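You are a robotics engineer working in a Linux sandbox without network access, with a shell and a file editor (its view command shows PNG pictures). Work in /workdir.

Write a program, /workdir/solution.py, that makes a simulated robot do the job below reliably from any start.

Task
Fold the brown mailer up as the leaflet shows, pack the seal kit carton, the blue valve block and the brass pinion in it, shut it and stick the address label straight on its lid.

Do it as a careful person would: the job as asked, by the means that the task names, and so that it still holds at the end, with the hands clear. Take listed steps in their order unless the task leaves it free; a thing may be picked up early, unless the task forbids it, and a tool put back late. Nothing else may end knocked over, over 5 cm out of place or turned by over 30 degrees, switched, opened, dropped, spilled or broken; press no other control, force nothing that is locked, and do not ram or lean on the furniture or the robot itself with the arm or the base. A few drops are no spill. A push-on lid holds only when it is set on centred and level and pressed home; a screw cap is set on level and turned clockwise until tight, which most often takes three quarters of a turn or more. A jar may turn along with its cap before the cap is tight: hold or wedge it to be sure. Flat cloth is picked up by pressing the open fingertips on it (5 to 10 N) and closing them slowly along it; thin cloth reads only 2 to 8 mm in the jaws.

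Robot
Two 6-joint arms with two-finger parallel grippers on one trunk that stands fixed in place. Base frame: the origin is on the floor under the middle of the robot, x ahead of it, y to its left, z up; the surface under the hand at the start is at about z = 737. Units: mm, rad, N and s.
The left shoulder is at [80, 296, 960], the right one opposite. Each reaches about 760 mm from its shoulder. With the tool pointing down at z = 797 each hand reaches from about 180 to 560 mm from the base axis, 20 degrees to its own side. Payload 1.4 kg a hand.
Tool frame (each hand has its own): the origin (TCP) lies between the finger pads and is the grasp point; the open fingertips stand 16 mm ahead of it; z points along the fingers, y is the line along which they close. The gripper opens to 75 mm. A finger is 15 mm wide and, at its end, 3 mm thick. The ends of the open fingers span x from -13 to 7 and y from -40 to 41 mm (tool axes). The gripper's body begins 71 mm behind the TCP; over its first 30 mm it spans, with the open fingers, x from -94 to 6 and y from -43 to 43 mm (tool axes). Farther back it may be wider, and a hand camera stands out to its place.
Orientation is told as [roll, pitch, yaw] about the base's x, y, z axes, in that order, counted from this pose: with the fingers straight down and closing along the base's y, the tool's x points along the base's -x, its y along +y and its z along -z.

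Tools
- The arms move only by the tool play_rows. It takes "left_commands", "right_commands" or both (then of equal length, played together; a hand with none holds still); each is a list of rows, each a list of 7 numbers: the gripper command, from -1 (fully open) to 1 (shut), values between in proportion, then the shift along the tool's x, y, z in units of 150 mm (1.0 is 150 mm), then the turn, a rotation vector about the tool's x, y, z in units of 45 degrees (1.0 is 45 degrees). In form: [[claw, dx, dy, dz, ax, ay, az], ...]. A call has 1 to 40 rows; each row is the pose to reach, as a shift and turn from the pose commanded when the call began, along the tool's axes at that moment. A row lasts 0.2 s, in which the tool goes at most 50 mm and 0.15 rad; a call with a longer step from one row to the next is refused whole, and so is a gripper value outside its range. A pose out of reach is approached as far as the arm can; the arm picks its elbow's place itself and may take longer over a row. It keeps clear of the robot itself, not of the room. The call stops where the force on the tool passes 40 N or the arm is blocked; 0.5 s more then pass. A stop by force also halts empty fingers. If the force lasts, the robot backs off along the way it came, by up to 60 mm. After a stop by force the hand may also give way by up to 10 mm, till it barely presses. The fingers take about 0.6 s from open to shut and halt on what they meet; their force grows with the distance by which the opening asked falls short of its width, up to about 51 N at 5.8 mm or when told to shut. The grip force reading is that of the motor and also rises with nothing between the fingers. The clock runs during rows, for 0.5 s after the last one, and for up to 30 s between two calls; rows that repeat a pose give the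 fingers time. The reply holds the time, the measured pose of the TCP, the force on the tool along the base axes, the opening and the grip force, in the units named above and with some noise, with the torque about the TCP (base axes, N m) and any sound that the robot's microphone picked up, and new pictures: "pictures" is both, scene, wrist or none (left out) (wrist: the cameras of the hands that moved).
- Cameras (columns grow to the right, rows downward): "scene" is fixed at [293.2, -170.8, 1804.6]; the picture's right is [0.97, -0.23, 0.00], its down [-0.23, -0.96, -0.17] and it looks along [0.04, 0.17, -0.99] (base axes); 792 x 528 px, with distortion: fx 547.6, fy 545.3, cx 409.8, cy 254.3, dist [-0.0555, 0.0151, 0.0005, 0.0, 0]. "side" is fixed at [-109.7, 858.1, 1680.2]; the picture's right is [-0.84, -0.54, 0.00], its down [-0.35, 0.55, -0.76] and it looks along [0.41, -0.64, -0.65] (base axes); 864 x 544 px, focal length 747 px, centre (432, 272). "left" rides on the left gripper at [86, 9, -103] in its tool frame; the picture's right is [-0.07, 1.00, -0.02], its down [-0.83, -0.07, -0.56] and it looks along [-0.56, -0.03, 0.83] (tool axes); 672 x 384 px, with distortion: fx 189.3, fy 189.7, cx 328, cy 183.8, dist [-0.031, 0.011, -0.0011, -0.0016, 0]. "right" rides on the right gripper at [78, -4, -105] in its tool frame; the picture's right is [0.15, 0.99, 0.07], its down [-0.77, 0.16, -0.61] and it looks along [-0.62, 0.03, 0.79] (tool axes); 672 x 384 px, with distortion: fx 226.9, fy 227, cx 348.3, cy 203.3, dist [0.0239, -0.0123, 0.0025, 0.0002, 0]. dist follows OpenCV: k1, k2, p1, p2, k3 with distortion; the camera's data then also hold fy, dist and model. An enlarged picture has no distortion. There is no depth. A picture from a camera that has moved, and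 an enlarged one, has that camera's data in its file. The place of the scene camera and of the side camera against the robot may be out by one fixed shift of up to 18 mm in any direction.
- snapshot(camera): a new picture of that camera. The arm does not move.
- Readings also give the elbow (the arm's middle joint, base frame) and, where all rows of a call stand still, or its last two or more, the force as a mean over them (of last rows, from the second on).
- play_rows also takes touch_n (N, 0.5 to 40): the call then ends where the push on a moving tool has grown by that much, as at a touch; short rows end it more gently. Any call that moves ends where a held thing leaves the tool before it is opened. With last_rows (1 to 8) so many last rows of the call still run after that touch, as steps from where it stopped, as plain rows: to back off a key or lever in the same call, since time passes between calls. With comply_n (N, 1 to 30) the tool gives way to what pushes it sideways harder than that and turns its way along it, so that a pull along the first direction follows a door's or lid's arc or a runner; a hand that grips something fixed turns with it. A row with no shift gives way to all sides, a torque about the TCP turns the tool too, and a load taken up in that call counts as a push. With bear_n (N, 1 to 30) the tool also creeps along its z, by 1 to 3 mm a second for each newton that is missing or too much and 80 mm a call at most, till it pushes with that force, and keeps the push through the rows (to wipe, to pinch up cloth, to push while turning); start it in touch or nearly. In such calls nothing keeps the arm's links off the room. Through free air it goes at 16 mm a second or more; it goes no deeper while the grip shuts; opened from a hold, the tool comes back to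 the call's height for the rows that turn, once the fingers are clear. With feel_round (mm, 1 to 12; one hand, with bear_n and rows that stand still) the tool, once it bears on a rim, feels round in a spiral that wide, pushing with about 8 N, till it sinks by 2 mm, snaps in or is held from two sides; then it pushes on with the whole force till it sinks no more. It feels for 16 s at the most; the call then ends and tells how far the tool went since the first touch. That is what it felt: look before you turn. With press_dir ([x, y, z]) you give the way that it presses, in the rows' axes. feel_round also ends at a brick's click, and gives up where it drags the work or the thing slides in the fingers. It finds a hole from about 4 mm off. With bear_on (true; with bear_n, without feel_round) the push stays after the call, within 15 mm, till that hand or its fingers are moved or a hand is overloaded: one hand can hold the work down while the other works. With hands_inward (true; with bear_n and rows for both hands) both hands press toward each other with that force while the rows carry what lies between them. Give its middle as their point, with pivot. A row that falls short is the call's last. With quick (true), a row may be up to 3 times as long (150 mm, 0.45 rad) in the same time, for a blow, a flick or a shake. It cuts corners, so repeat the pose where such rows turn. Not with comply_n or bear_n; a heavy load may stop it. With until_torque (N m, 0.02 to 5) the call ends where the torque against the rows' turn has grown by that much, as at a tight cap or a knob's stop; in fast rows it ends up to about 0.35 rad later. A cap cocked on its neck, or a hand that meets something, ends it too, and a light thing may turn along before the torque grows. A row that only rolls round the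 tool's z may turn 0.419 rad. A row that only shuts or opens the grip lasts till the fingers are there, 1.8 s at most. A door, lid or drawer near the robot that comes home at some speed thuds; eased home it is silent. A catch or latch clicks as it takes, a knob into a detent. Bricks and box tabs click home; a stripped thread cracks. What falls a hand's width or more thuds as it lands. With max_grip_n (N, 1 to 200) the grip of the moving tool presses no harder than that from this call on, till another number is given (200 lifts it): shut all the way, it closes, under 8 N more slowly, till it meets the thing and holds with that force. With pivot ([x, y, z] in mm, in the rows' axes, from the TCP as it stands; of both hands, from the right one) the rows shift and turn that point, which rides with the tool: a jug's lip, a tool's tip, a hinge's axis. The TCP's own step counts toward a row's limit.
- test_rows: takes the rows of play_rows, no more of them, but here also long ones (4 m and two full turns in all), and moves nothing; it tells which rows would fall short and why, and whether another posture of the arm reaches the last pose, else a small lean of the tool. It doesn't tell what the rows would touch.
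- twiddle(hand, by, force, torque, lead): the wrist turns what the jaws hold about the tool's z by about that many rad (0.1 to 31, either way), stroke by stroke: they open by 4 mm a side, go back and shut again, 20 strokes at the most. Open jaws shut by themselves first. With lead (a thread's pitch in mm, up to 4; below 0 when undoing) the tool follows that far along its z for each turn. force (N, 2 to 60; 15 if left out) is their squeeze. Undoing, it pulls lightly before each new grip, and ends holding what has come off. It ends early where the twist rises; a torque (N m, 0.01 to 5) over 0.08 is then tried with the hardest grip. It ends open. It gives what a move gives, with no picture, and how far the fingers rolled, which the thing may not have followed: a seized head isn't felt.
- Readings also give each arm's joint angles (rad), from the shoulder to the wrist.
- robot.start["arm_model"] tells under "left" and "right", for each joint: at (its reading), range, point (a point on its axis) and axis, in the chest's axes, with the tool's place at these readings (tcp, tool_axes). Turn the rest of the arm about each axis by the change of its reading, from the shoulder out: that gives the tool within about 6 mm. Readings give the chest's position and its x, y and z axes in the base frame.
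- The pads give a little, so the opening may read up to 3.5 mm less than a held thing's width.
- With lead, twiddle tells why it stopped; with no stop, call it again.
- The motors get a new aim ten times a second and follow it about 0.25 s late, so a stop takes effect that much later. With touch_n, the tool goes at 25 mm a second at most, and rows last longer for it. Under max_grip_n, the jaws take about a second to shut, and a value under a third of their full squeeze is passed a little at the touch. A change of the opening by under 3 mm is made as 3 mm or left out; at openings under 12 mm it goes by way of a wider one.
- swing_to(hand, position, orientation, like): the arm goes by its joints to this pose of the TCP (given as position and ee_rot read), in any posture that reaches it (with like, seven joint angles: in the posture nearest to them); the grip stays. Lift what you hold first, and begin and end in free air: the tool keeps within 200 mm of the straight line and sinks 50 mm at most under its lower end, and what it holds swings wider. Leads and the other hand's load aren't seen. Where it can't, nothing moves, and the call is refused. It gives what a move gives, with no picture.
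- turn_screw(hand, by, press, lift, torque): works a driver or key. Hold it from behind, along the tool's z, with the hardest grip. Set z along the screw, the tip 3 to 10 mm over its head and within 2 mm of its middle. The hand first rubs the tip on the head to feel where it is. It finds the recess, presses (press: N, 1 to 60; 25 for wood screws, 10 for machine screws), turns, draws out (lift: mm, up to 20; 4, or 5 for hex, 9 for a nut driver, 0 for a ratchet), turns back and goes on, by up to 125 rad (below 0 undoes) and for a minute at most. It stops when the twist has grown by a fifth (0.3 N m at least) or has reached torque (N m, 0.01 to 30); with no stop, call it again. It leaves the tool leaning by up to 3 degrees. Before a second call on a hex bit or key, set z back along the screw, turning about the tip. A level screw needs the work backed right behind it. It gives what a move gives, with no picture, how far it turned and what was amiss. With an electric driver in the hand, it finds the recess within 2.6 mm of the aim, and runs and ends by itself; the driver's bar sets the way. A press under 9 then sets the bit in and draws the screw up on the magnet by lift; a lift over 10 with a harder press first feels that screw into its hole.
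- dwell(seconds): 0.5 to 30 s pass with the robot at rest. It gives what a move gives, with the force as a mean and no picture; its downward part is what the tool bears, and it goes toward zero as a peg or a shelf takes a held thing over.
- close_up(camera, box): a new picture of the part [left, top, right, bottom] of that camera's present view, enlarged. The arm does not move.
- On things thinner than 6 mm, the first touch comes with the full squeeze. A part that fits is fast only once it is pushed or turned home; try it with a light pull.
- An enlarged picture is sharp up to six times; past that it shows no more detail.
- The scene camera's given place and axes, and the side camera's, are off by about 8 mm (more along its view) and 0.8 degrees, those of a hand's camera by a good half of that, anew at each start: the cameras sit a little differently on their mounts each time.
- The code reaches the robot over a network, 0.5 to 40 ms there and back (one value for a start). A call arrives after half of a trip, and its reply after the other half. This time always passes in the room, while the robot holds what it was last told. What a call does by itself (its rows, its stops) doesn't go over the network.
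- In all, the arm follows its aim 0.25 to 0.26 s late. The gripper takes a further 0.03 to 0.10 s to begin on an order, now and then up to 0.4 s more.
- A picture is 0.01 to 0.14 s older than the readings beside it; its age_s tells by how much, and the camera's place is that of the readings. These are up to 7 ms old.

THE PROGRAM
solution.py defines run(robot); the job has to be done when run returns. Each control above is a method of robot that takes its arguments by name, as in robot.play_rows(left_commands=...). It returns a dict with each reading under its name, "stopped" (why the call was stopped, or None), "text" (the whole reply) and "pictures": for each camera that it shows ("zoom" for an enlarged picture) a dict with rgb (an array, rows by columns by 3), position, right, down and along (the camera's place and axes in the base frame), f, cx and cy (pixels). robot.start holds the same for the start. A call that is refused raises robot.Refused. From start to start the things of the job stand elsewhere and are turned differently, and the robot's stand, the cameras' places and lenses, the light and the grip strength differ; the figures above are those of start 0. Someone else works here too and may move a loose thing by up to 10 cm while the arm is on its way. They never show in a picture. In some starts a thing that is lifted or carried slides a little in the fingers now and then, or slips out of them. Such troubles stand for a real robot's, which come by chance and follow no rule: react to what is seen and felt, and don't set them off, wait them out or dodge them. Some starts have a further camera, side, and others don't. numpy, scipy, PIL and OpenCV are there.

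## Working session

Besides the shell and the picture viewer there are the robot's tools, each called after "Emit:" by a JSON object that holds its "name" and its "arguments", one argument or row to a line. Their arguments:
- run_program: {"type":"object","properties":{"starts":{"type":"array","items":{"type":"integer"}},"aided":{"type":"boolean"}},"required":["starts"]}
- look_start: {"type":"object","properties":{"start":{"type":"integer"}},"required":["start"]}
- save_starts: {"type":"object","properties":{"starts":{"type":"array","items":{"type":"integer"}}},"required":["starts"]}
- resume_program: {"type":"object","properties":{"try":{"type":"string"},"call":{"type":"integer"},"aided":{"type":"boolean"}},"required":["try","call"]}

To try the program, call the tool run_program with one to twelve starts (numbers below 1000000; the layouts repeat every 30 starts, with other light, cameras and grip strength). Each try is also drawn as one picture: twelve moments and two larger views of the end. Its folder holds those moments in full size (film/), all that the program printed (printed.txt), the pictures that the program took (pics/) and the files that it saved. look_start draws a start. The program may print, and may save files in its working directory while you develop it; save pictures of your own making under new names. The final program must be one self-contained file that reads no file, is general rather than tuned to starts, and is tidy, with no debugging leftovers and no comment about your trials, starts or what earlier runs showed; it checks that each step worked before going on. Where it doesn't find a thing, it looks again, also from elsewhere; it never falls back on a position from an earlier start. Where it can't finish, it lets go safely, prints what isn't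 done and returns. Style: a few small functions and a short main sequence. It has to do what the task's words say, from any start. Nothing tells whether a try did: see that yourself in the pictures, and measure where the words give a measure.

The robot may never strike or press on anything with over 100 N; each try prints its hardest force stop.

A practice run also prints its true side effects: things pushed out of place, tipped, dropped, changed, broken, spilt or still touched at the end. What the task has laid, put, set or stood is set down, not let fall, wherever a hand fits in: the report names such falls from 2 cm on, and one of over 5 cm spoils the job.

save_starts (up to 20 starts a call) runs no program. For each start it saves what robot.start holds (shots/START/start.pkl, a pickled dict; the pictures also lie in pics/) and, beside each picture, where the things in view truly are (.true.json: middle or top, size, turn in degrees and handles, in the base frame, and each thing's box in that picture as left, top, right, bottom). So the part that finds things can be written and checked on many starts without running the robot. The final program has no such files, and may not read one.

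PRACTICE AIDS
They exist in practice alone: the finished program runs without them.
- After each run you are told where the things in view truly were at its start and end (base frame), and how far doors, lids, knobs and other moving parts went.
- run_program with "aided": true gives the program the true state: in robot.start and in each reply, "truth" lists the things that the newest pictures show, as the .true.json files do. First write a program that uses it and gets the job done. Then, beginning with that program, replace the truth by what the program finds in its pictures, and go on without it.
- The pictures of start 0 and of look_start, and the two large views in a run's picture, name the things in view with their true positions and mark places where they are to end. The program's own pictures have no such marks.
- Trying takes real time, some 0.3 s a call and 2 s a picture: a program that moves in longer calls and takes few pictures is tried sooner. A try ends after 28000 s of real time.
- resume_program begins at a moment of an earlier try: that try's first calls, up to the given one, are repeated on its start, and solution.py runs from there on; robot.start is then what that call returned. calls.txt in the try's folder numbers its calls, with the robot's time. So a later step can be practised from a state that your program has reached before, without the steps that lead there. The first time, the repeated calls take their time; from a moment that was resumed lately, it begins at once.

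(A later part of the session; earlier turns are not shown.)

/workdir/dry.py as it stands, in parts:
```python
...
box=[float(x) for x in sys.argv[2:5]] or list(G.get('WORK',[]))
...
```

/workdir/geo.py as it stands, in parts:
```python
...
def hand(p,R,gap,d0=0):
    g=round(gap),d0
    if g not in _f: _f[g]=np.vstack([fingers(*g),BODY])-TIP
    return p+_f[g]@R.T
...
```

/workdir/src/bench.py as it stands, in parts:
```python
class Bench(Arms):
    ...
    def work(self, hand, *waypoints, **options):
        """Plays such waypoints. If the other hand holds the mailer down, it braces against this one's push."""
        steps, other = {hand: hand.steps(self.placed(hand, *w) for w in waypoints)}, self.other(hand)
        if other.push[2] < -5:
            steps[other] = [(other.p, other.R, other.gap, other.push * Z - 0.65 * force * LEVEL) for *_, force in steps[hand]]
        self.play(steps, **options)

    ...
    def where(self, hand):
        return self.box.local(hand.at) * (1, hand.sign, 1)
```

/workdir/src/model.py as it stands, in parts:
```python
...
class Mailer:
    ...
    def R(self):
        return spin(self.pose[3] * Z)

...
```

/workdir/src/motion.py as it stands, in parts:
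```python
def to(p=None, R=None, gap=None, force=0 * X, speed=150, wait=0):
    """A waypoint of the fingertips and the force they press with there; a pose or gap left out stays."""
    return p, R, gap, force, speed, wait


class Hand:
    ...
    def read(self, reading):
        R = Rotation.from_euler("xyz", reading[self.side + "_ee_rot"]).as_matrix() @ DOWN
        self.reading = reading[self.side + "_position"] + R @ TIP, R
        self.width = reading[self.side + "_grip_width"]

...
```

```bash
cd /workdir && cat src/vision.py src/bench.py src/find.py
```

```text
# ---------------------------------------------------------------- seeing

ARM_SPREAD = vec(1, 1, 1, 3, 3, 3, 10, 5, 3, 0.8, 0.8, 4, 4, 4, 0.3, 0.3, 0.3)
SCENE_SPREAD = vec(10, 10, 12, 0.6, 0.6, 0.6)


class View:
    """A picture. Its camera's place is put right by `error`, which may get better known later."""

    def __init__(self, picture, error, hand=None):
        self.data, self.error, self.hand, self.reading = picture, error, hand, hand and hand.reading
        self.rgb = cv2.GaussianBlur(picture["rgb"].astype("f"), (0, 0), 0.8)
        self.light = self.rgb.mean(2)
        self.brown = (self.rgb[..., 0] - self.rgb[..., 2]) / (self.light + 20)

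    def camera(self):
        eye, axes = self.data["position"], np.column_stack([self.data[k] for k in ("right", "down", "along")])
        if not self.hand:
            return eye + self.error[:3], spin(self.error[3:]) @ axes
        (p0, R0), (p, R) = self.reading, self.hand.true(*self.reading)
        return p + R @ ((eye - p0) @ R0 + self.error[11:14]), R @ spin(self.error[14:]) @ R0.T @ axes

    def pixels(self, points):
        (eye, axes), lens = self.camera(), self.data
        d = (points - eye) @ axes
        x, y = np.moveaxis(d[..., :2] / np.maximum(d[..., 2:], 1), -1, 0).clip(-9, 9)
        r, (k1, k2, p1, p2, k3) = np.minimum(x * x + y * y, 6), lens.get("dist", np.zeros(5))
        bulge = 1 + r * (k1 + r * (k2 + r * k3))
        return np.stack([lens["cx"] + lens["f"] * (x * bulge + 2 * p1 * x * y + p2 * (r + 2 * x * x)),
                         lens["cy"] + lens.get("fy", lens["f"]) * (y * bulge + p1 * (r + 2 * y * y) + 2 * p2 * x * y)], -1)


def sample(image, pixels):
    return cv2.remap(image, pixels.astype("f"), None, cv2.INTER_LINEAR, borderValue=(np.nan,) * 3)


def match_edges(view, thing, reach):
    """Pairs the thing's silhouette with the edges that the picture shows within `reach` pixels of it.
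    Returns a function of the thing's corners that tells by how many pixels each pair misses."""
    faces = thing.faces()
    weights, skin, along, out = silhouette(faces, view.camera()[0], 2)
    points = weights @ np.vstack([c for c, _ in faces]) + skin
    here, ahead, outside = view.pixels(np.array([points, points + along, points + out]))
    normal = unit((ahead - here)[:, ::-1] * (1, -1) + 1e-9)
    normal *= np.sign((normal * (outside - here)).sum(1))[:, None]
    offsets = np.arange(-reach - 3, reach + 3.1, 0.5)
    lines = here[:, None] + offsets[:, None] * normal[:, None]
    tone, light = sample(view.brown, lines), sample(view.light, lines)
    card = tone[:, :-12] > np.nanpercentile(np.append(tone[:, 0], 0.4), 65) - 0.15
    step = np.nan_to_num((tone[:, 4:-8] - tone[:, 8:-4]) * card * (light[:, 12:] > 0.45 * light[:, :-12]))
    found = step.max(1) > 0.07
    goal = (here * normal).sum(1) + offsets[6:-6][step.argmax(1)]
    return lambda corners: ((view.pixels(weights @ corners + skin) * normal).sum(1) - goal)[found]


def match_fingertips(views):
    """The same for a hand's open fingertips: they are what stays dark in all of its pictures."""
    view, light = views[0], np.max([v.light for v in views], axis=0)

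    def tips(back=0):
        p, R = view.hand.true(*view.reading)
        return view.pixels(p + np.array([(6, 39, -back), (6, -39, -back)]) @ R.T)

    seen = []
    for tip, root in zip(tips(), tips(20)):
        near = tip + np.moveaxis(np.mgrid[-22:22:0.25, -22:22:0.25], 0, -1)
        patch = sample(light, near)
        dark = near[patch < np.percentile(patch, (3, 50)).mean()]
        ahead = dark @ unit(tip - root)
        seen.append(dark[ahead > ahead.max() - 2].mean(0))
    return lambda corners: np.tile((tips() - seen).ravel(), 100)


def align(views, thing, unknowns, reach=24, also=()):
    """Tunes the unknowns, given as (array, spread), until the thing's silhouette fits the pictures.
    Returns how many points of it lie on an edge in the end."""
    spread = np.concatenate([np.broadcast_to(s, len(a)) for a, s in unknowns])
    start = np.concatenate([a for a, _ in unknowns])

    def misses(change):
        values = iter(start + change * spread)
        for array, _ in unknowns:
            array[:] = [next(values) for _ in array]
        corners = np.vstack([c for c, _ in thing.faces()])
        return np.concatenate([match(corners) for match in matches])

    change, nudges = np.zeros(len(start)), np.eye(len(start))
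    for width in np.geomspace(reach, 3, 7).round():
        matches = [match_edges(view, thing, width) for view in views] + list(also)
        miss = misses(change)
        slope = np.column_stack([misses(change + 0.01 * nudge) - miss for nudge in nudges]) / 0.01
        step = 0 * change
        for _ in range(6):
            weighted = slope.T / (1 + ((miss + slope @ step) * 4 / width) ** 2) / (10 * width)
            step = -np.linalg.solve(weighted @ slope + nudges, weighted @ miss + change)
        change += step
        miss = misses(change)
    return (abs(miss) < 1.5).sum()


class Bench(Arms):
    """The arms together with the cameras and with what is known of the mailer."""

    def __init__(self, robot):
        super().__init__(robot)
        self.box, self.scene_error = None, np.zeros(6)

    def view(self, hand):
        reply = self.robot.snapshot(camera=hand.side)
        return View(reply["pictures"][hand.side], hand.error, hand)

    def overview(self, middle=None, radius=None):
        """The scene camera's picture: all of it, or enlarged around a place."""
        if middle is None:
            return View(self.robot.snapshot(camera="scene")["pictures"]["scene"], self.scene_error)
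        whole = View(self.robot.start["pictures"]["scene"], self.scene_error)
        ring = whole.pixels(middle + radius * np.array([toward(X, Y, a) for a in range(0, 360, 20)]))
        part = np.clip([ring.min(0), ring.max(0)], 0, whole.light.shape[::-1]).astype(int)
        return View(self.robot.close_up(camera="scene", box=part.ravel().tolist())["pictures"]["zoom"], self.scene_error)

    def placed(self, hand, p, R, gap=None, force=0 * X, *rest):
        """Takes a waypoint from the mailer's axes, with y counted toward the hand's own side, to the robot's."""
        mirror = vec(1, hand.sign, 1)
        axes = self.box.R * mirror
        return (None if p is None else self.box(p * mirror), None if R is None else axes @ R * mirror, gap, axes @ force, *rest)

    def work(self, hand, *waypoints, **options):
        """Plays such waypoints. If the other hand holds the mailer down, it braces against this one's push."""
        steps, other = {hand: hand.steps(self.placed(hand, *w) for w in waypoints)}, self.other(hand)
        if other.push[2] < -5:
            steps[other] = [(other.p, other.R, other.gap, other.push * Z - 0.65 * force * LEVEL) for *_, force in steps[hand]]
        self.play(steps, **options)

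    def other(self, hand):
        return self.right if hand is self.left else self.left

    def reach(self, hand, p, R):
        self.swing(hand, *self.placed(hand, p, R)[:2])

    def where(self, hand):
        return self.box.local(hand.at) * (1, hand.sign, 1)


# ---------------------------------------------------------------- setting up

def calibrate(bench):
    """Learns where the hands and the cameras truly are, from pictures of the flat blank."""
    looks = [((0, 60, 120), (0, 0, -1), (-1, 1, 0)), ((40, 190, 50), (0, -0.1, -1), -X), ((0, 120, 60), (0, -1.2, -1), -X),
             ((60, 60, 50), (0.6, -0.3, -1), -X), ((20, 40, 50), (0.6, -0.4, -1), Y), ((-90, 70, 50), (0, 0, -1), Y),
             ((-60, 200, 100), (0, 0, -1), (-1, 1, 0))]
    views = {hand: [] for hand in bench.hands}
    for hand in bench.hands:
        bench.go(hand, to(gap=75))
        for p, pointing, camera_side in looks:
            bench.reach(hand, p, attitude(pointing, camera_side))
            views[hand].append(bench.view(hand))
        park(bench, hand)
    unknowns = [(bench.box.pose, (30, 30, 10, 5)), (bench.scene_error, SCENE_SPREAD)] + [(hand.error, ARM_SPREAD) for hand in views]
    everything = sum(views.values(), [bench.overview(bench.box(90, 0, 0), 330)])
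    n = align(everything, bench.box, unknowns, 40, [match_fingertips(v) for v in views.values()])
    log('cal', n, bench.box.pose)  #DEV


def park(bench, hand):
    bench.swing(hand, vec(250, 420 * hand.sign, 940), DOWN)
```

```bash
cd /workdir && cat src/fold.py src/shut.py src/dev.py exp/b.py exp/c.py; cat mk last scan dry.py
```

```text
# ---------------------------------------------------------------- folding

def finger(R, gap, side):
    """From the middle between the fingertips to the one on this side."""
    return R[:, 1] * np.sign(R[:, 1] @ side) * gap / 2


def hold_down(bench, hand, x, y, R=attitude((0, -0.6, -1), Y), gap=60):
    p = vec(x, y, 3)
    if hand.push.any():
        bench.work(hand, to(bench.where(hand)), to(bench.where(hand) + 20 * Z))
    else:
        bench.reach(hand, p + 130 * Z, R)
    bench.work(hand, to(p + 20 * Z, R, gap), to(p - 2 * Z, speed=60), to(p, force=-18 * Z))
    state(bench, 'hold')  #DEV


def let_go(bench, hand, gap=None):
    p, back = bench.where(hand), -hand.R[:, 2] @ bench.box.R * (1, hand.sign, 1)
    bench.work(hand, to(p), to(gap=gap, wait=0.4), to(p + 50 * back + 50 * Z), to((-40, 230, 170)))


def lift_edge(bench, hand, crease, out, length, R, angle, push=7):
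    """Presses one finger's pad against the cut edge of a flap that lies flat and carries it up round its crease."""
    pivot = crease - finger(R, 50, out)
    beside = pivot + (length + 8) * out
    bench.reach(hand, beside + 110 * Z, R)
    bench.work(hand, to(beside + 25 * Z, R, 50), to(beside - 3 * Z, speed=60), to(force=-4 * Z))
    bench.work(hand, to(pivot + length * out - 3 * Z, force=-7 * out - 2.5 * Z, speed=30))
    state(bench, 'edge')  #DEV
    length = min(length, (bench.where(hand) - pivot) @ out)
    bench.work(hand, *(to(pivot + length * toward(out, Z, a), force=-push * toward(out, Z, a - 20), speed=80)
                       for a in np.arange(angle, 5, -12)[::-1]))
    state(bench, 'lift')  #DEV


def ear_grip(end, wall, ear, slant, along=44, out=38):
    """The pose for pinching an ear at the front (-1) or back (1) end, with its wall and itself folded that far."""
    up, inward = toward(end * X, Z, wall), toward(Z, -end * X, wall)
    way = toward(Y, inward, ear)
    return vec(66.5 * end, 105, 1.5) + along * up + out * way, attitude(-toward(way, up, slant), -end * up)


def raise_front(bench):
    hand = bench.left
    hold_down(bench, bench.right, -25, 70)
    lift_edge(bench, hand, vec(-95, 105, 0), Y, 61.6, attitude((0.05, -0.2, -1), -X), 42)
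    bench.work(hand, to(bench.where(hand)), to((-100, 165, 50)))
    state(bench, 'rel')  #DEV
    R = ear_grip(-1, 0, 38, 4)[1]
    bench.work(hand, to((-110, 185, 38), R, 24), to((-110, 152, 15), speed=60), to(*ear_grip(-1, 0, 36, 4), speed=40), to(gap=0, wait=0.6))
    state(bench, 'pinch')  #DEV
    bench.work(hand, *(to(*ear_grip(-1, a, 43, 4)) for a in (10, 20, 30)), to(wait=1))
    state(bench, 'up'); shot(bench, 'up')  #DEV
    bench.work(hand, to(*ear_grip(-1, 16, 38, 4)), to(gap=24, wait=0.4), to(*ear_grip(-1, 16, 38, 4, out=85)))
    R = attitude((0, -0.3, -1), -X)
    bench.work(hand, to((-110, 155, 60), R, 0), to((-112, 156, 3), speed=80), to(force=-4 * Z, wait=2))
    state(bench, 'flat')  #DEV
    bench.work(hand, to((-110, 156, 90)))


def bend_front(bench):
    hand, crease, R = bench.left, vec(-66.5, 55, 0), attitude((0.1, -0.25, -1), Y)
    hold_down(bench, bench.right, 25, -20, attitude((0, -0.8, -1), -X), 0)
    lift_edge(bench, hand, crease, -X, 69, R, 60)
    R, pivot = attitude((0.12, -0.6, -1), Y), crease - finger(R, 20, -X) + 8 * Y
    for a, f in (80, 4), (95, 6), (110, 6.5), (125, 6), (140, 5), (152, 4):
        bench.work(hand, to(pivot + 53 * toward(-X, Z, a) + 3 * Z, R, 20, force=f * toward(Z, X, a), speed=70))
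        state(bench, a)  #DEV
    bench.work(hand, to(wait=3))
    state(bench, 'over'); shot(bench, 'over')  #DEV
    bench.work(hand, *(to(pivot + 58 * toward(-X, Z, a)) for a in (130, 105, 80)), to(pivot + (-10, 0, 130)))
    let_go(bench, bench.right)
    bench.box.fold["front"][:] = 81


def fold_front_ear(bench, hand):
    """One finger swings the ear in and squeezes it toward the wall, which the other finger backs."""
    R, hinge, other = attitude((0.1, -0.45, -1), Y), (-66.5, 105, 1.5) + 45 * toward(-X, Z, 83), bench.other(hand)
    bench.reach(other, hinge + (0, -10, 80), R)
    bench.work(other, to(gap=40), to(hinge - 45 * Y, speed=80), to(gap=0, wait=0.6), to(force=-15 * Z))
    state(bench, 'hold')  #DEV

    def straddle(angle, behind):
        inner = 38 * toward(Y, X, angle) - 3 * toward(X, -Y, angle)
        return to(hinge + (inner[0] - behind) / 2 * X + inner[1] * Y, R, max(inner[0] + behind, 0), speed=60)

    bench.reach(hand, hinge + (-14, 40, 80), R)
    bench.work(hand, to(gap=0), to(hinge + (-14, 40, 0)))
    for a, b in (20, 14), (50, 14), (75, 14), (95, 14), (120, 10), (145, 4), (160, 2):
        bench.work(hand, straddle(a, b))
        state(bench, a)  #DEV
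    bench.work(hand, to(wait=2), straddle(130, 8), straddle(100, 12), straddle(75, 12), to(hinge + (12, 15, 80)))
    let_go(bench, other, 30)


def fold_back_ear(bench, hand):
    crease, R = vec(90, 105, 0), attitude((0.08, -0.2, -1), -X)
    hold_down(bench, bench.other(hand), 30, 55)
    lift_edge(bench, hand, crease, Y, 61.6, R, 60)
    for a in (85, 110, 130, 148, 160):
        bench.work(hand, to(crease - finger(R, 16, Y) + 46 * toward(Y, Z, a) + 3 * Z, gap=16, force=1.5 * toward(Z, -Y, a), speed=70))
        state(bench, a)  #DEV
    bench.work(hand, to(wait=2), *(to(crease - finger(R, 16, Y) + 48 * toward(Y, Z, a)) for a in (135, 110, 80)), to(crease + 130 * Z))
    let_go(bench, bench.other(hand))


def raise_back(bench):
    """The hands swing the back wall up by its ears, one after the other; the right one keeps hold."""
    for hand, first, last, slant in (bench.left, 0, 36, -5), (bench.right, 36, 87, 42):
        p, R = ear_grip(1, first, 88, slant, 38, 38)
        bench.reach(hand, p + 80 * Z, attitude((0.2, 0, -1), -X))
        bench.work(hand, to(p + 45 * Z, R, 36), to(p, speed=80), to(gap=0, wait=0.6), to(force=-6 * Z))
        state(bench, 'pinch')  #DEV
        if first:
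            let_go(bench, bench.left, 30)
        bench.work(hand, *(to(*ear_grip(1, wall, 88, slant, 38, 38), force=-6 * Z) for wall in np.linspace(first, last, 5)))
        state(bench, last)  #DEV
    bench.box.fold["back"][:] = 86


def leaning(ahead, inward):
    """Tool axes with the camera toward the robot and the fingers pointing down, ahead and inward by these degrees."""
    return spin(-inward * X) @ spin(-ahead * Y) @ DOWN


def tip_box(bench, hand, degrees):
    """The hand that holds one side rocks the box on that side's lower edge, which raises the other side."""
    edge, turn = bench.box(0, 110 * hand.sign, 0), spin(-hand.sign * degrees * bench.box.R[:, 0])
    bench.go(hand, to(edge + turn @ (hand.p - edge), turn @ hand.R, force=hand.push * Z))
    state(bench, 'tip')  #DEV


def roll_side(bench, hand):
    """The outer finger brings the flap up and over the ears; then it backs the wall while the inner one rolls it in."""
    def astride(inner, outer):
        (y, z), (wide, rise) = np.add(inner, outer) / 2, np.subtract(outer, inner)
        return to((25, y, z), leaning(36, np.degrees(np.arctan2(-rise, wide))), np.hypot(wide, rise), -2.5 * Z, 60)

    foot, ridge, R = vec(0, 108.3, 0), vec(10, 104, 74), leaning(32, 17)
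    tip_box(bench, bench.other(hand), 6)
    lift_edge(bench, hand, foot, Y, 150, leaning(3, 18), 32, 5)
    tip_box(bench, bench.other(hand), -6)
    bench.work(hand, *(to(foot + r * toward(Y, Z, a) - finger(R, 50, Y), R) for r, a in ((138, 52), (132, 70), (128, 86))),
               *(to(ridge + 46 * toward(Y, Z, a) - finger(R, gap, Y), R, gap, 2.5 * toward(Z, -Y, a), 60)
                 for a, gap in ((110, 50), (135, 50), (160, 50), (175, 50), (175, 0))))
    state(bench, 'level')  #DEV
    tips = [((75, 103), (76, 103)), ((78, 105), (152, 96)), ((75, 102), (138, 62)), ((58, 94), (106, 62)),
            ((52, 74), (106, 58)), ((56, 52), (108, 48)), ((68, 36), (110, 36)), ((83, 22), (111, 22))]
    bench.work(hand, *(astride(*pair) for pair in tips))
    state(bench, 'in')  #DEV


def press_tabs(bench, hand):
    """Squeezes the rolled wall shut and leans the palm on its ridge till both tabs click."""
    p = vec(28, 105, 20)
    bench.heard, hand.contact = "", vec(8, 0, -82)
    for force in 22, 28, 33, 33:
        bench.work(hand, to(p + 12 * Z, leaning(39, 0), 0, wait=0.6), max_grip_n=200)
        state(bench, 'sq')  #DEV
        bench.work(hand, to(gap=14), to(p, gap=0, wait=0.6), to(p, force=-force * Z, speed=30, wait=0.6), max_grip_n=5)
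        state(bench, force)  #DEV
        if bench.heard.count("click") > 1:
            break
    bench.work(hand, to(p), max_grip_n=200)
    hand.contact = 0 * X


def shift(bench, hand, x, y, heading):
    """Slides the mailer to another place by the wall that this hand has hold of, and holds it down there."""
    p, R = bench.box.local(hand.at), bench.box.R.T @ hand.axes
    bench.box.pose[[0, 1, 3]] = x, y, heading
    bench.go(hand, to(bench.box(p), bench.box.R @ R, speed=60))
    bench.settle(hand)
    bench.go(hand, to(bench.box(p), force=-10 * Z))


# ---------------------------------------------------------------- shutting

HINGE = vec(67.5, 0, 74.5)
SIDEWAYS, AWAY = attitude((0, -1, -0.75), Z), attitude((0.3, -1, -0.75), Y)


def on_lid(angle, p, R=SIDEWAYS, gap=None, force=0 * X, speed=70, wait=0):
    """A waypoint that is given from the hinge of the upright lid, and tips with the lid by `angle`."""
    turn = spin(-angle * Y)
    return to(HINGE + turn @ p, turn @ R, gap, force, speed, wait)


def hold_tuck(bench, hand):
    p = vec(0, 65, 140)
    bench.reach(hand, *on_lid(0, p + (0, 90, 60), AWAY)[:2])
    bench.work(hand, to(gap=50), on_lid(0, p + (0, 30, 20), AWAY), on_lid(0, p, spin(-8 * Y) @ SIDEWAYS), on_lid(10, p, gap=0, wait=0.6),
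               to(force=-10 * Z))
    state(bench, 'hold')  #DEV


def fold_wing(bench, hand):
    """Swings a wing right round onto the lid, and keeps the two pinched together."""
    def straddle(angle, radius, behind, force):
        ahead, y, _ = radius * toward(Y, X, angle) - 3 * toward(X, -Y, angle)
        return on_lid(10, vec((behind - ahead) / 2, 97 + y, 88), SIDEWAYS, max(ahead + behind, 0), force * toward(-X, -Y, angle))

    bench.reach(hand, *on_lid(10, vec(20, 220, 130), AWAY)[:2])
    bench.work(hand, to(gap=0), on_lid(10, vec(20, 147, 88)))
    for step in (20, 48, 14, 2.5), (50, 48, 14, 3), (75, 48, 14, 3), (95, 46, 14, 3), (120, 44, 10, 2), (145, 42, 4, 1), (165, 38, 2, 0):
        bench.work(hand, straddle(*step))
        state(bench, step[0])  #DEV
    bench.work(hand, on_lid(10, vec(-2, 61, 88), gap=0, wait=0.6), to(force=-10 * Z))
    state(bench, 'pinch'); shot(bench, 'wing', (30, 0, 130))  #DEV
    leave_lid(bench, bench.other(hand))


def leave_lid(bench, hand):
    p, back = bench.where(hand), -hand.R[:, 2] @ bench.box.R * (1, hand.sign, 1)
    bench.work(hand, to(p), to(gap=18, wait=0.4), to(p + 60 * back, speed=50), to(p + 140 * back, AWAY))
    state(bench, 'left')  #DEV


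def tuck_in(bench):
    holder, hand = bench.left, bench.right

    def holding(lid, brace=0):
        return on_lid(lid, vec(-2, 61, 88), force=vec(-brace, 0, -6))

    def pushing(lid, tuck, force):
        p = HINGE + 129 * toward(Z, -X, lid) + 45 * toward(Z, -X, lid + tuck - 4) + 20 * Y
        return to(p, attitude((max(lid + tuck - 90, 20) / 100, -0.4, -1), Y), 0, force * toward(-X, -Z, lid + tuck), 70)

    bench.work(holder, *map(holding, (25, 38, 50)))
    state(bench, 'lid'); shot(bench, 'lid', (0, 0, 110))  #DEV
    p, R = pushing(50, -25, 0)[:2]
    bench.reach(hand, p + (0, 100, 30), R)
    bench.work(hand, pushing(50, -25, 0))
    for tuck in 10, 40, 70, 95, 120:
        bench.work(hand, pushing(50, tuck, 4.5))
        state(bench, tuck)  #DEV
    shot(bench, 'tuck', (0, 0, 110))  #DEV
    for lid in 56, 62, 68:
        bench.move({holder: [bench.placed(holder, *holding(lid, 3))], hand: [bench.placed(hand, *pushing(lid, 120, 4.5))]})
        state(bench, lid)  #DEV
    shot(bench, 'in', (0, 0, 110))  #DEV
    top = HINGE + 108 * toward(Z, -X, 68) + 20 * Y
    bench.work(hand, pushing(68, 90, 0), to(top + (-45, 0, 8)), to(top + (-30, 0, 38), attitude((0.2, -0.4, -1), Y)),
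               to(top + 20 * Z), to(top, force=-2 * Z, speed=50))
    state(bench, 'top')  #DEV
    leave_lid(bench, holder)


def press_shut(bench):
    hand = bench.right
    for lid, force in (78, 4), (86, 5), (90, 8), (90, 15), (90, 22):
        bench.work(hand, to(HINGE + 112 * toward(Z, -X, lid) + 20 * Y, force=-force * Z, speed=40))
        state(bench, (lid, force))  #DEV
    shot(bench, 'pressed', (0, 0, 80))  #DEV
    bench.work(hand, to(bench.where(hand)), to(bench.where(hand) + (0, 50, 100), wait=2))
    shot(bench, 'shut', (0, 0, 80))  #DEV


import time, json, pickle, base64
np.set_printoptions(precision=1, suppress=True, linewidth=200)
RETRUE = True; TRUTH = {}; LAST = {}; CAMS = {}; NPIC = [0]; CALLS = [0]; REPLY = [None]; SOUNDS = []
def log(*a):
    with open('log.txt', 'a') as f: print(*a, file=f)
def short(n): return ''.join(w[0] for w in n.replace('brown mailer ', '').split()).upper()
class Spy:
    def __init__(s, robot):
        s.robot, s.start, s.Refused = robot, robot.start, robot.Refused; s.see(robot.start)
    def see(s, r):
        TRUTH.update({t['name']: t for t in r.get('truth', [])})
        if 't' in r: REPLY[0] = r
        SOUNDS.extend(l for l in r.get('text', '').split('\n') if 'sound' in l.lower() or 'click' in l or 'thud' in l)
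        return r
    def __getattr__(s, n):
        def call(**k):
            r = getattr(s.robot, n)(**k); CALLS[0] += 1
            return s.see(r)
        return call
def true_box():
    m = TRUTH['brown mailer']
    return Mailer(m['centre'][0], m['centre'][1], m['centre'][2] - 1.5, m['yaw'] + 90)
def state(A, tag=''):
    m = TRUTH.get('brown mailer', {})
    loc = A.box.local if A.box else (lambda p: p)
    f = lambda v: ','.join(f'{x:.0f}' for x in v)
    items = {h.side[0]: f"({f(loc(h.at))} e {f(loc(h.p)-loc(h.at))} w{h.width:.0f} F{','.join(f'{x:.1f}' for x in (h.force@A.box.R if A.box else h.force))} N{np.linalg.norm(REPLY[0][h.side+'_ft_force']):.0f})" for h in A.hands}
    for h in A.hands:
        if np.abs(h.at - LAST.get(h.side, 0)).max() < 1.5 and np.abs(h.p - LAST.get(h.side + 'p', 0)).max() < .1: del items[h.side[0]]
        else: LAST[h.side] = h.at; LAST[h.side + 'p'] = h.p
    if m:
        now = np.r_[m['centre'], m['yaw'] + 90, m['tilt']]
        if np.abs(now - LAST.get('m', 0)).max() > 1.5: items['box'] = f(now); LAST['m'] = now
    items.update({short(n): round(t['now']) for n, t in sorted(TRUTH.items()) if 'now' in t and abs(t['now'] - LAST.get(short(n), 0)) > 1.5})
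    log(f"[{tag}] {REPLY[0].get('t'):.0f}", ' '.join(f'{k}={v}' for k, v in items.items()), *SOUNDS); SOUNDS.clear()
    LAST.update(items)
def proj(c, P):
    d = np.atleast_2d(P) - c['position']; z = d @ c['along']
    return np.c_[c['cx'] + c['f'] * (d @ c['right']) / z, c['cy'] + c['f'] * (d @ c['down']) / z]
def shot(A, tag='', p=(0, 0, 60), size=260, cam='side'):
    p = A.box(p)
    if cam not in A.robot.start['pictures']: cam = 'scene'
    c = A.robot.start['pictures'][cam]; u = proj(c, p)[0]; r = size * c['f'] / ((p - c['position']) @ c['along']); H, W = c['rgb'].shape[:2]
    box = [int(max(0, u[0] - r)), int(max(0, u[1] - r * .63)), int(min(W, u[0] + r)), int(min(H, u[1] + r * .63))]
    rgb = A.robot.snapshot(camera=cam)['pictures'][cam]['rgb'] if cam in ('left', 'right') else A.robot.close_up(camera=cam, box=box)['pictures']['zoom']['rgb']
    save(rgb, tag)
def save(rgb, tag=''):
    im = np.ascontiguousarray(rgb[:, :, ::-1]); NPIC[0] += 1
    cv2.putText(im, tag, (5, 50), 0, 0.9, (0, 0, 255), 2)
    cv2.imwrite(f's{NPIC[0]:02d}.jpg', im)
def overlay(view, thing, tag=''):
    im = view.data['rgb'].copy()
    for c, _ in thing.faces():
        P = np.vstack([np.linspace(a, b, 12) for a, b in zip(c, np.roll(c, -1, 0))])
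        cv2.polylines(im, [(view.pixels(P) * 16).astype(np.int32)], True, (255, 0, 0), 1, cv2.LINE_AA, 4)
    save(im, tag)
def checkpoint(A, name):
    cams = {k: dict(c, rgb=c['rgb'].shape) for k, c in A.robot.start['pictures'].items()}
    pickle.dump(dict(call=CALLS[0], hands=[h.__dict__ for h in A.hands], box=A.box and A.box.__dict__, se=A.scene_error, cams=cams, truth=TRUTH), open(f'ck_{name}.pkl', 'wb'))
    log(f'== {name} call {CALLS[0]}')
def run(robot):
    import traceback
    robot = Spy(robot); A = Bench(robot); names = [n for n, _ in STAGES]; first = 0
    if RESUME:
        d = pickle.loads(base64.b64decode(RESUME[1])); first = names.index(RESUME[0]); CALLS[0] = d['call']
        for h, s in zip(A.hands, d['hands']): h.__dict__.update(s)
        if d['box']: A.box = Mailer(); A.box.__dict__.update(d['box'])
        A.scene_error = d['se']; TRUTH.update(d['truth'])
        robot.start = dict(robot.start, pictures={k: dict(c, rgb=np.zeros(c['rgb'], np.uint8)) for k, c in d['cams'].items()})
    try:
        for name, step in STAGES[first:]:
            checkpoint(A, name)
            if name == STOP: break
            if TRUTH and name not in ('drag', 'cal') and RETRUE: retrue(A)
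            step(A); state(A, name + ' done')
    except Exception as e:
        log('EXC', repr(e)[:300], [f'{f.name}:{f.lineno}' for f in traceback.extract_tb(e.__traceback__)][1:]); state(A, 'exc')
        log(*[l for l in REPLY[0]['text'].split('\n') if 'reach' in l]); shot(A, 'exc')
def wrench(A, h, about):
    q = joints(h.sign, *h.reading); P, W = chain(h.sign, q)
    w = np.linalg.solve(np.c_[np.cross(W, h.reading[0] - P), W], (joints(h.sign, *h.aim) - q) * STIFFNESS)
    return w[:3] @ A.box.R, (w[3:] + np.cross(h.at - A.box(about), w[:3])) @ A.box.R
def retrue(A):
    T = true_box()
    if 'off' not in A.box.__dict__: A.box.off = A.box.pose - T.pose
    A.box.pose = T.pose + A.box.off
def tipshot(A, h, tag='', r=70):
    c = A.robot.snapshot(camera=h.side)['pictures'][h.side]; u = proj(c, h.reading[0])[0]
    save(A.robot.close_up(camera=h.side, box=[int(u[0] - r), int(u[1] - r * .6), int(u[0] + r), int(u[1] + r * .6)])['pictures']['zoom']['rgb'], tag)

WORK=(366,0,-8)
def fix(A):
    if A.right.push.any(): let_go(A,A.right)
    fold_front_ear(A,A.left)
def sh(A):
    let_go(A,A.right,30); shift(A,A.left,385,65,-8)
def tabR(A):
    press_tabs(A,A.right); let_go(A,A.right,30); let_go(A,A.left,30); shot(A,'done')
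STAGES=[('front',raise_front),('bend',bend_front),('earsL',fix),('earsR',lambda A:fold_front_ear(A,A.right)),('bearR',lambda A:fold_back_ear(A,A.right)),('bearL',lambda A:fold_back_ear(A,A.left)),('back',raise_back),('rollL',lambda A:roll_side(A,A.left)),('tabL',lambda A:press_tabs(A,A.left)),('shift',sh),('rollR',lambda A:roll_side(A,A.right)),('tabR',tabR),('end',lambda A:0)]

WORK=(377,69,-7)
def sh(A):
    for n in A.box.fold:
        if n not in('floor','lid','tuck') and 'wing' not in n: A.box.fold[n][:]=90
    h=A.right; A.reach(h,vec(0,105,130),leaning(38,0)); A.work(h,to(gap=40),to((28,105,25),speed=80),to(gap=0,wait=.6))
    shift(A,h,385,0,0); let_go(A,h,30)
    if 'DRY' in globals(): A.box.fold['back'][:]=0
def wr(A):
    hold_tuck(A,A.left); fold_wing(A,A.right)
STAGES=[('sh',sh),('wingR',wr),('wingL',lambda A:fold_wing(A,A.left)),('tuck',tuck_in),('press',press_shut),('end',lambda A:0)]
#!/usr/bin/env python3
# mk exp.py [stop=STAGE] [from=RUN:STAGE]
import sys,os,base64,pickle
os.chdir('/workdir'); o=dict(a.split('=') for a in sys.argv[1:] if '=' in a); fs=[a for a in sys.argv[1:] if '=' not in a]
s=''.join(open(f).read() for f in [f'src/{n}.py' for n in 'kin motion model vision bench find fold pack shut label dev'.split() if os.path.exists(f'src/{n}.py')]+fs)
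res=None
if 'from' in o:
    run,st=o['from'].split(':'); b=open(f'runs/{run}/ck_{st}.pkl','rb').read(); res=(o.get('as',st),base64.b64encode(b).decode()); print('resume',run,'call',pickle.loads(b)['call'])
s+=f'\nRESUME={res!r}\nSTOP={o.get("stop")!r}\n'
open('solution.py','w').write(s); compile(s,'solution.py','exec'); os.system('date')
#!/bin/bash
# last [n runs] [cols] [width]
cd /workdir; rm -f pics/m.png; date; ds=$(ls -d runs/* | sort -V | tail -${1:-1}); for d in $ds; do echo "== $d"; cut -c1-300 $d/log.txt; done; f=$(find $ds -name 's[0-9]*.jpg' | sort -V); [ -n "$f" ] && ./mont.py ${2:-3} ${3:-520} $f; true
#!/bin/bash
# scan 'old text' cand1 cand2 ... : dry runs with substitutions
old=$1; shift; for c in "$@"; do (echo "## $c: $(OLD="$old" NEW="$c" python3 /workdir/dry.py 0 $POSE | grep -v '^dry' | tr '\n' ' ')") & done; wait
"""Kinematic dry run of solution.py against a saved start (no physics): dry.py START [x y heading]"""
import sys,pickle,json,glob,os,runpy,traceback,numpy as np
exec(open('/workdir/geo.py').read())
SG={'left':1,'right':-1}
class Mock:
    class Refused(Exception): pass
    def __init__(s,n,box=None):
        s.start=pickle.load(open(f'/workdir/shots/{n}/start.pkl','rb'))
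        s.start['truth']=json.load(open(f'/workdir/shots/{n}/pics/000_scene.true.json'))['things']
        if box: s.start['truth'][0]['centre'][:2]=box[:2]; s.start['truth'][0]['yaw']=box[2]-90
        s.pose={h:(np.array(s.start[h+'_position']),Rotation.from_euler('xyz',s.start[h+'_ee_rot']).as_matrix()@DOWN) for h in SG}
        s.t=0; s.n=0; s.said={}; s.gap={h:75 for h in SG}; s.z=s.start['truth'][0]['centre'][2]
    def say(s,h,kind,v):
        key=(h,kind,' '.join(f'{f.name}:{f.lineno}' for f in traceback.extract_stack() if 'solution' in f.filename and f.name not in('go','move','work','call','run','swing','reach','play','<lambda>','<listcomp>','<dictcomp>')))
        s.said[key]=min(v,s.said.get(key,99))
    def check(s,h):
        tip=lambda h:(SG[h],s.pose[h][0]+s.pose[h][1]@TIP,s.pose[h][1])
        l=leeway(*tip(h))
        if l<2:
            q=joints(*tip(h)); s.say(h,'far' if q[2]<26 else f'J{np.minimum(q-JOINT_RANGE[:,0],JOINT_RANGE[:,1]-q).argmin()+1}',l)
        a=arm(*tip(h),s.gap[h]); o='left' if h=='right' else 'right'
        if bodydist(a)<25: s.say(h,'BODY',bodydist(a))
        if np.linalg.norm(s.pose[h][0]-s.pose[o][0])<380:
            d=armdist(a,arm(*tip(o),s.gap[o]))
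            if d<20: s.say('','ARMS',d)
    def reply(s):
        r=dict(s.start); r['t']=round(s.t,1); s.n+=1
        for h in SG:
            r[h+'_position']=s.pose[h][0].tolist(); r[h+'_ee_rot']=Rotation.from_matrix(s.pose[h][1]@DOWN).as_euler('xyz').tolist(); r[h+'_grip_width']=s.gap[h]
        r['pictures']=dict(r['pictures'],zoom=r['pictures']['side']); return r
    def swing_to(s,hand,position,orientation,**k):
        s.pose[hand]=(np.array(position),Rotation.from_euler('xyz',orientation).as_matrix()@DOWN); s.check(hand); s.t+=1.2; return s.reply()
    def play_rows(s,**k):
        p0=dict(s.pose); hs=[h for h in SG if h+'_commands' in k]
        for i in range(len(k[hs[0]+'_commands'])):
            for h in hs:
                r=np.array(k[h+'_commands'][i]); p,R=p0[h]; new=(p+R@r[1:4]*150,R@spin(r[4:]*45))
                if np.linalg.norm(new[0]-s.pose[h][0])>50: s.say(h,'step',0)
                if Rotation.from_matrix(new[1].T@s.pose[h][1]).magnitude()>.15: s.say(h,'turnstep',0)
                s.pose[h]=new; s.gap[h]=(1-r[0])*37.5
            for h in hs: s.check(h)
            s.t+=.2
        s.t+=.5; return s.reply()
    def __getattr__(s,n): return lambda **k: s.reply()
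import tempfile; os.chdir(tempfile.mkdtemp())
G={}; exec(compile(open('/workdir/solution.py').read().replace(os.environ.get('OLD','@@'),os.environ.get('NEW','')),'solution.py','exec'),G)
box=[float(x) for x in sys.argv[2:5]] or list(G.get('WORK',[]))
m=Mock(int(sys.argv[1]),box)
G.update(RESUME=None,RETRUE=False,retrue=lambda A:0,align=lambda *a,**k:9999,match_fingertips=lambda v:0,DRY=True,WORK=box)
if G['STAGES'][0][0]!='drag': G['STAGES'].insert(0,('drag',lambda A:setattr(A,'box',G['true_box']())))
if os.path.exists('/workdir/drypatch.py'): exec(open('/workdir/drypatch.py').read(),G)
_row=G['Hand'].row
def row(h,p,R,gap,force):
    low=arm(h.sign,p,R,gap,45)[:,2].min()-m.z
    if low<19: m.say(h.side,'LOW',low)
    a=arm(h.sign,p,R,gap,45); h.dry=p,R
    for n,(c,nn) in zip(G['PANELS'],BENCH[0].box.faces() if BENCH[0].box else []):
        if c[:,2].max()>m.z+12:
            near=a[((a>c.min(0)-12)&(a<c.max(0)+12)).all(1)]
            if len(near) and facedist(near,c,nn)<8: m.say(h.side,n,facedist(near,c,nn))
    return _row(h,p,R,gap,force)
BENCH=[]; _init=G['Bench'].__init__
def init(s,r): _init(s,r); BENCH.append(s)
G['Bench'].__init__=init
G['Hand'].at=property(lambda h:h.p)
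G['Hand'].row=row
G['run'](m)
out={}
for k,v in m.said.items(): out.setdefault(k[:2],[]).append(f"{k[2].replace(' ','>')}={round(v)}")
for k,v in out.items(): print('!!',*k,*v[:8])
print('dry: t',round(m.t),'calls',m.n); os.system('grep EXC log.txt')
```

```bash
cd /workdir && ./mk exp/c.py from=051_start0:end as=sh && POSE="" ./scan 'attitude((0.3, -1, -0.75), Y)' 'attitude((0.3, -1, -0.75), Z)' 'attitude((0.3, -1, -0.75), (-0.3,0,1))' 'attitude((0.15, -1, -0.75), Z)' 'attitude((0.3, -1, -0.75), (-1,0,1))'
```

```text
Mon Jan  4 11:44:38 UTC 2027
resume 051_start0 call 161
## attitude((0.3, -1, -0.75), (-0.3,0,1)): !! right lid sh:834=8 sh:835>shift:653=8 sh:835>shift:654>settle:214=8 sh:835>shift:655=8 sh:835>let_go:500=8 !! right right wing sh:834=8 sh:835>shift:653=8 sh:835>shift:654>settle:214=8 sh:835>shift:655=8 sh:835>let_go:500=8 !! right right outer sh:834=3 sh:835>shift:653=0 sh:835>shift:654>settle:214=3 sh:835>shift:655=3 sh:835>let_go:500=3 !! right right top sh:834=0 sh:835>shift:653=0 sh:835>shift:654>settle:214=0 sh:835>shift:655=0 sh:835>let_go:500=0 !! right right inner sh:834=3 sh:835>shift:653=0 sh:835>shift:654>settle:214=3 sh:835>shift:655=3 sh:835>let_go:500=3 !! right right front ear sh:834=0 sh:835>shift:653=0 sh:835>shift:654>settle:214=0 sh:835>shift:655=0 sh:835>let_go:500=0 !! right right back ear sh:834=8 sh:835>shift:653=8 sh:835>shift:654>settle:214=8 sh:835>shift:655=8 sh:835>let_go:500=8 !! left J4 sh:834=2 sh:835>shift:653=2 sh:835>shift:654>settle:214=2 sh:835>shift:655=2 sh:835>let_go:500=2 tuck_in:720=1 tuck_in:724=0 tuck_in:727>leave_lid:696=-10 
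## attitude((0.3, -1, -0.75), (-1,0,1)): !! right lid sh:834=8 sh:835>shift:653=8 sh:835>shift:654>settle:214=8 sh:835>shift:655=8 sh:835>let_go:500=8 !! right right wing sh:834=8 sh:835>shift:653=8 sh:835>shift:654>settle:214=8 sh:835>shift:655=8 sh:835>let_go:500=8 !! right right outer sh:834=3 sh:835>shift:653=0 sh:835>shift:654>settle:214=3 sh:835>shift:655=3 sh:835>let_go:500=3 !! right right top sh:834=0 sh:835>shift:653=0 sh:835>shift:654>settle:214=0 sh:835>shift:655=0 sh:835>let_go:500=0 !! right right inner sh:834=3 sh:835>shift:653=0 sh:835>shift:654>settle:214=3 sh:835>shift:655=3 sh:835>let_go:500=3 !! right right front ear sh:834=0 sh:835>shift:653=0 sh:835>shift:654>settle:214=0 sh:835>shift:655=0 sh:835>let_go:500=0 !! right right back ear sh:834=8 sh:835>shift:653=8 sh:835>shift:654>settle:214=8 sh:835>shift:655=8 sh:835>let_go:500=8 !! left J4 sh:834=2 sh:835>shift:653=2 sh:835>shift:654>settle:214=2 sh:835>shift:655=2 sh:835>let_go:500=2 tuck_in:720=1 tuck_in:724=0 tuck_in:727>leave_lid:696=-10 
## attitude((0.3, -1, -0.75), Z): !! right lid sh:834=8 sh:835>shift:653=8 sh:835>shift:654>settle:214=8 sh:835>shift:655=8 sh:835>let_go:500=8 !! right right wing sh:834=8 sh:835>shift:653=8 sh:835>shift:654>settle:214=8 sh:835>shift:655=8 sh:835>let_go:500=8 !! right right outer sh:834=3 sh:835>shift:653=0 sh:835>shift:654>settle:214=3 sh:835>shift:655=3 sh:835>let_go:500=3 !! right right top sh:834=0 sh:835>shift:653=0 sh:835>shift:654>settle:214=0 sh:835>shift:655=0 sh:835>let_go:500=0 !! right right inner sh:834=3 sh:835>shift:653=0 sh:835>shift:654>settle:214=3 sh:835>shift:655=3 sh:835>let_go:500=3 !! right right front ear sh:834=0 sh:835>shift:653=0 sh:835>shift:654>settle:214=0 sh:835>shift:655=0 sh:835>let_go:500=0 !! right right back ear sh:834=8 sh:835>shift:653=8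 sh:835>shift:654>settle:214=8 sh:835>shift:655=8 sh:835>let_go:500=8 !! left J4 sh:834=2 sh:835>shift:653=2 sh:835>shift:654>settle:214=2 sh:835>shift:655=2 sh:835>let_go:500=2 tuck_in:720=1 tuck_in:724=0 tuck_in:727>leave_lid:696=-10 !! left J6 wr:838>hold_tuck:673=-8 
## attitude((0.15, -1, -0.75), Z): !! right lid sh:834=8 sh:835>shift:653=8 sh:835>shift:654>settle:214=8 sh:835>shift:655=8 sh:835>let_go:500=8 !! right right wing sh:834=8 sh:835>shift:653=8 sh:835>shift:654>settle:214=8 sh:835>shift:655=8 sh:835>let_go:500=8 !! right right outer sh:834=3 sh:835>shift:653=0 sh:835>shift:654>settle:214=3 sh:835>shift:655=3 sh:835>let_go:500=3 !! right right top sh:834=0 sh:835>shift:653=0 sh:835>shift:654>settle:214=0 sh:835>shift:655=0 sh:835>let_go:500=0 !! right right inner sh:834=3 sh:835>shift:653=0 sh:835>shift:654>settle:214=3 sh:835>shift:655=3 sh:835>let_go:500=3 !! right right front ear sh:834=0 sh:835>shift:653=0 sh:835>shift:654>settle:214=0 sh:835>shift:655=0 sh:835>let_go:500=0 !! right right back ear sh:834=8 sh:835>shift:653=8 sh:835>shift:654>settle:214=8 sh:835>shift:655=8 sh:835>let_go:500=8 !! left J4 sh:834=2 sh:835>shift:653=2 sh:835>shift:654>settle:214=2 sh:835>shift:655=2 sh:835>let_go:500=2 tuck_in:720=1 tuck_in:724=0 tuck_in:727>leave_lid:696=-10 
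```

```bash
cd /workdir && sed -i 's/attitude((0.3, -1, -0.75), Y)/attitude((0.3, -1, -0.75), Z - X)/; s/to(p + 60 \* back, speed=50), to(p + 140 \* back, AWAY))/to(p + (0, 55, 10), speed=50), to((30, 230, 200), AWAY))/' src/shut.py && python3 - <<'E'
s=open('/workdir/src/shut.py').read()
s=s.replace("""    p, back = bench.where(hand), -hand.R[:, 2] @ bench.box.R * (1, hand.sign, 1)
    bench.work(hand, to(p), to(gap=18""","""    p = bench.where(hand)
    bench.work(hand, to(p), to(gap=18""")
open('/workdir/src/shut.py','w').write(s)
E
./mk exp/c.py from=051_start0:end as=sh && python3 dry.py 0 | grep -v "right right\|right lid"
```

```text
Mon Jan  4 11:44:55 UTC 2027
resume 051_start0 call 161
!! left J4 sh:834=2 sh:835>shift:653=2 sh:835>shift:654>settle:214=2 sh:835>shift:655=2 sh:835>let_go:500=2 tuck_in:720=1 tuck_in:724=0 tuck_in:727>leave_lid:696=-6
dry: t 74 calls 56
```

```bash
cd /workdir && sed -i 's/shift(A,h,385,0,0)/shift(A,h,400,0,0)/' exp/c.py && ./mk exp/c.py from=051_start0:end as=sh && python3 dry.py 0 | grep -v "right right\|right lid"
```

```text
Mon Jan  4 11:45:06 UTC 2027
resume 051_start0 call 161
!! left J4 sh:834=2 sh:835>shift:653=2 sh:835>shift:654>settle:214=2 sh:835>shift:655=2 sh:835>let_go:500=2 tuck_in:727>leave_lid:696=-3
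dry: t 74 calls 56
```

Emit:
{"name": "resume_program", "arguments": {
  "try": "051_start0",
  "call": 161,
  "aided": true
}}

```text
start 0: the program ran to its end; ended at 345 s after 56 calls; force stops 0; side effects: none; picture: runs/052_start0/film.png
truly, at the start (base frame, mm): brown mailer middle [382.0, 15.0, 739.0], turned -96.0 degrees; seal kit carton middle [328.0, 345.0, 746.0], turned 45.0 degrees; brown mailer inside top [386.0, 15.0, 740.0], turned -96.0 degrees; blue valve block middle [481.0, 296.0, 745.0], turned -13.0 degrees; brass pinion middle [250.0, 260.0, 745.0], turned 61.0 degrees; address label middle [371.0, -345.0, 812.0], turned -84.0 degrees; label feeder middle [406.0, -342.0, 775.0], turned -84.0 degrees; brown mailer left front ear middle [297.0, 161.0, 739.0], turned to -0.0 degrees (shut 90.0, open 0.0); brown mailer left inner wall middle [408.0, 238.0, 739.0], turned to 0.0 degrees (shut 90.0, open 0.0); brown mailer left wall top middle [403.0, 199.0, 739.0], turned to 0.0 degrees (shut 90.0, open 0.0); brown mailer left outer wall middle [399.0, 160.0, 739.0], turned to 0.0 degrees (shut 90.0, open 0.0); brown mailer right inner wall middle [357.0, -207.0, 739.0], turned to 0.0 degrees (shut 90.0, open 0.0); brown mailer right wall top middle [362.0, -168.0, 739.0], turned to 0.0 degrees (shut 90.0, open 0.0); brown mailer front wall middle [280.0, 27.0, 739.0], turned to 0.0 degrees (shut 90.0, open 0.0); brown mailer left back ear middle [499.0, 138.0, 739.0], turned to 0.0 degrees (shut 90.0, open 0.0); brown mailer right outer wall middle [366.0, -129.0, 739.0], turned to -0.0 degrees (shut 90.0, open 0.0)
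truly, at the end (base frame, mm): brown mailer middle [393.0, 56.0, 739.0], turned -94.0 degrees; seal kit carton middle [328.0, 345.0, 746.0], turned 45.0 degrees; brown mailer inside top [397.0, 56.0, 740.0], turned -94.0 degrees; blue valve block middle [481.0, 296.0, 745.0], turned -13.0 degrees; brass pinion middle [250.0, 260.0, 745.0], turned 61.0 degrees; address label middle [371.0, -345.0, 812.0], turned -84.0 degrees; brown mailer right lid wing middle [381.0, -34.0, 826.0], turned to 102.9 degrees (shut 90.0, open 0.0); brown mailer right wall top middle [385.0, -49.0, 812.0], turned to 81.8 degrees (shut 90.0, open 0.0); brown mailer tuck flap middle [324.0, 61.0, 904.0], turned to -0.5 degrees (shut 90.0, open 0.0); brown mailer lid middle [404.0, 55.0, 848.0], turned to 54.6 degrees (shut 90.0, open 0.0); brown mailer right front ear middle [348.0, -46.0, 774.0], turned to 89.6 degrees (shut 90.0, open 0.0); brown mailer right inner wall middle [385.0, -45.0, 777.0], turned to 97.5 degrees (shut 90.0, open 0.0); brown mailer right outer wall middle [384.0, -52.0, 775.0], turned to 89.7 degrees (shut 90.0, open 0.0); brown mailer left lid wing middle [396.0, 147.0, 827.0], turned to 103.0 degrees (shut 90.0, open 0.0); brown mailer left wall top middle [401.0, 161.0, 812.0], turned to 81.3 degrees (shut 90.0, open 0.0); brown mailer right back ear middle [420.0, -52.0, 773.0], turned to 89.6 degrees (shut 90.0, open 0.0)
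truly, parts that move: brown mailer left front ear turns from 90 (shut) to 0 (open) degrees: -0 at the start, -0 to 89.9 on the way, 89.6 at the end; brown mailer left inner wall turns from 90 (shut) to 0 (open) degrees: 0 at the start, 0 to 98.8 on the way, 98.1 at the end; brown mailer left wall top turns from 90 (shut) to 0 (open) degrees: 0 at the start, 0 to 82 on the way, 81.3 at the end; brown mailer left outer wall turns from 90 (shut) to 0 (open) degrees: 0 at the start, 0 to 90.3 on the way, 89.7 at the end; brown mailer right inner wall turns from 90 (shut) to 0 (open) degrees: 0 at the start, -0.7 to 109.7 on the way, 97.5 at the end; brown mailer right wall top turns from 90 (shut) to 0 (open) degrees: 0 at the start, -1.2 to 98.2 on the way, 81.8 at the end; brown mailer front wall turns from 90 (shut) to 0 (open) degrees: 0 at the start, 0 to 89.5 on the way, 89.5 at the end; brown mailer left back ear turns from 90 (shut) to 0 (open) degrees: 0 at the start, 0 to 89.9 on the way, 89.6 at the end
```

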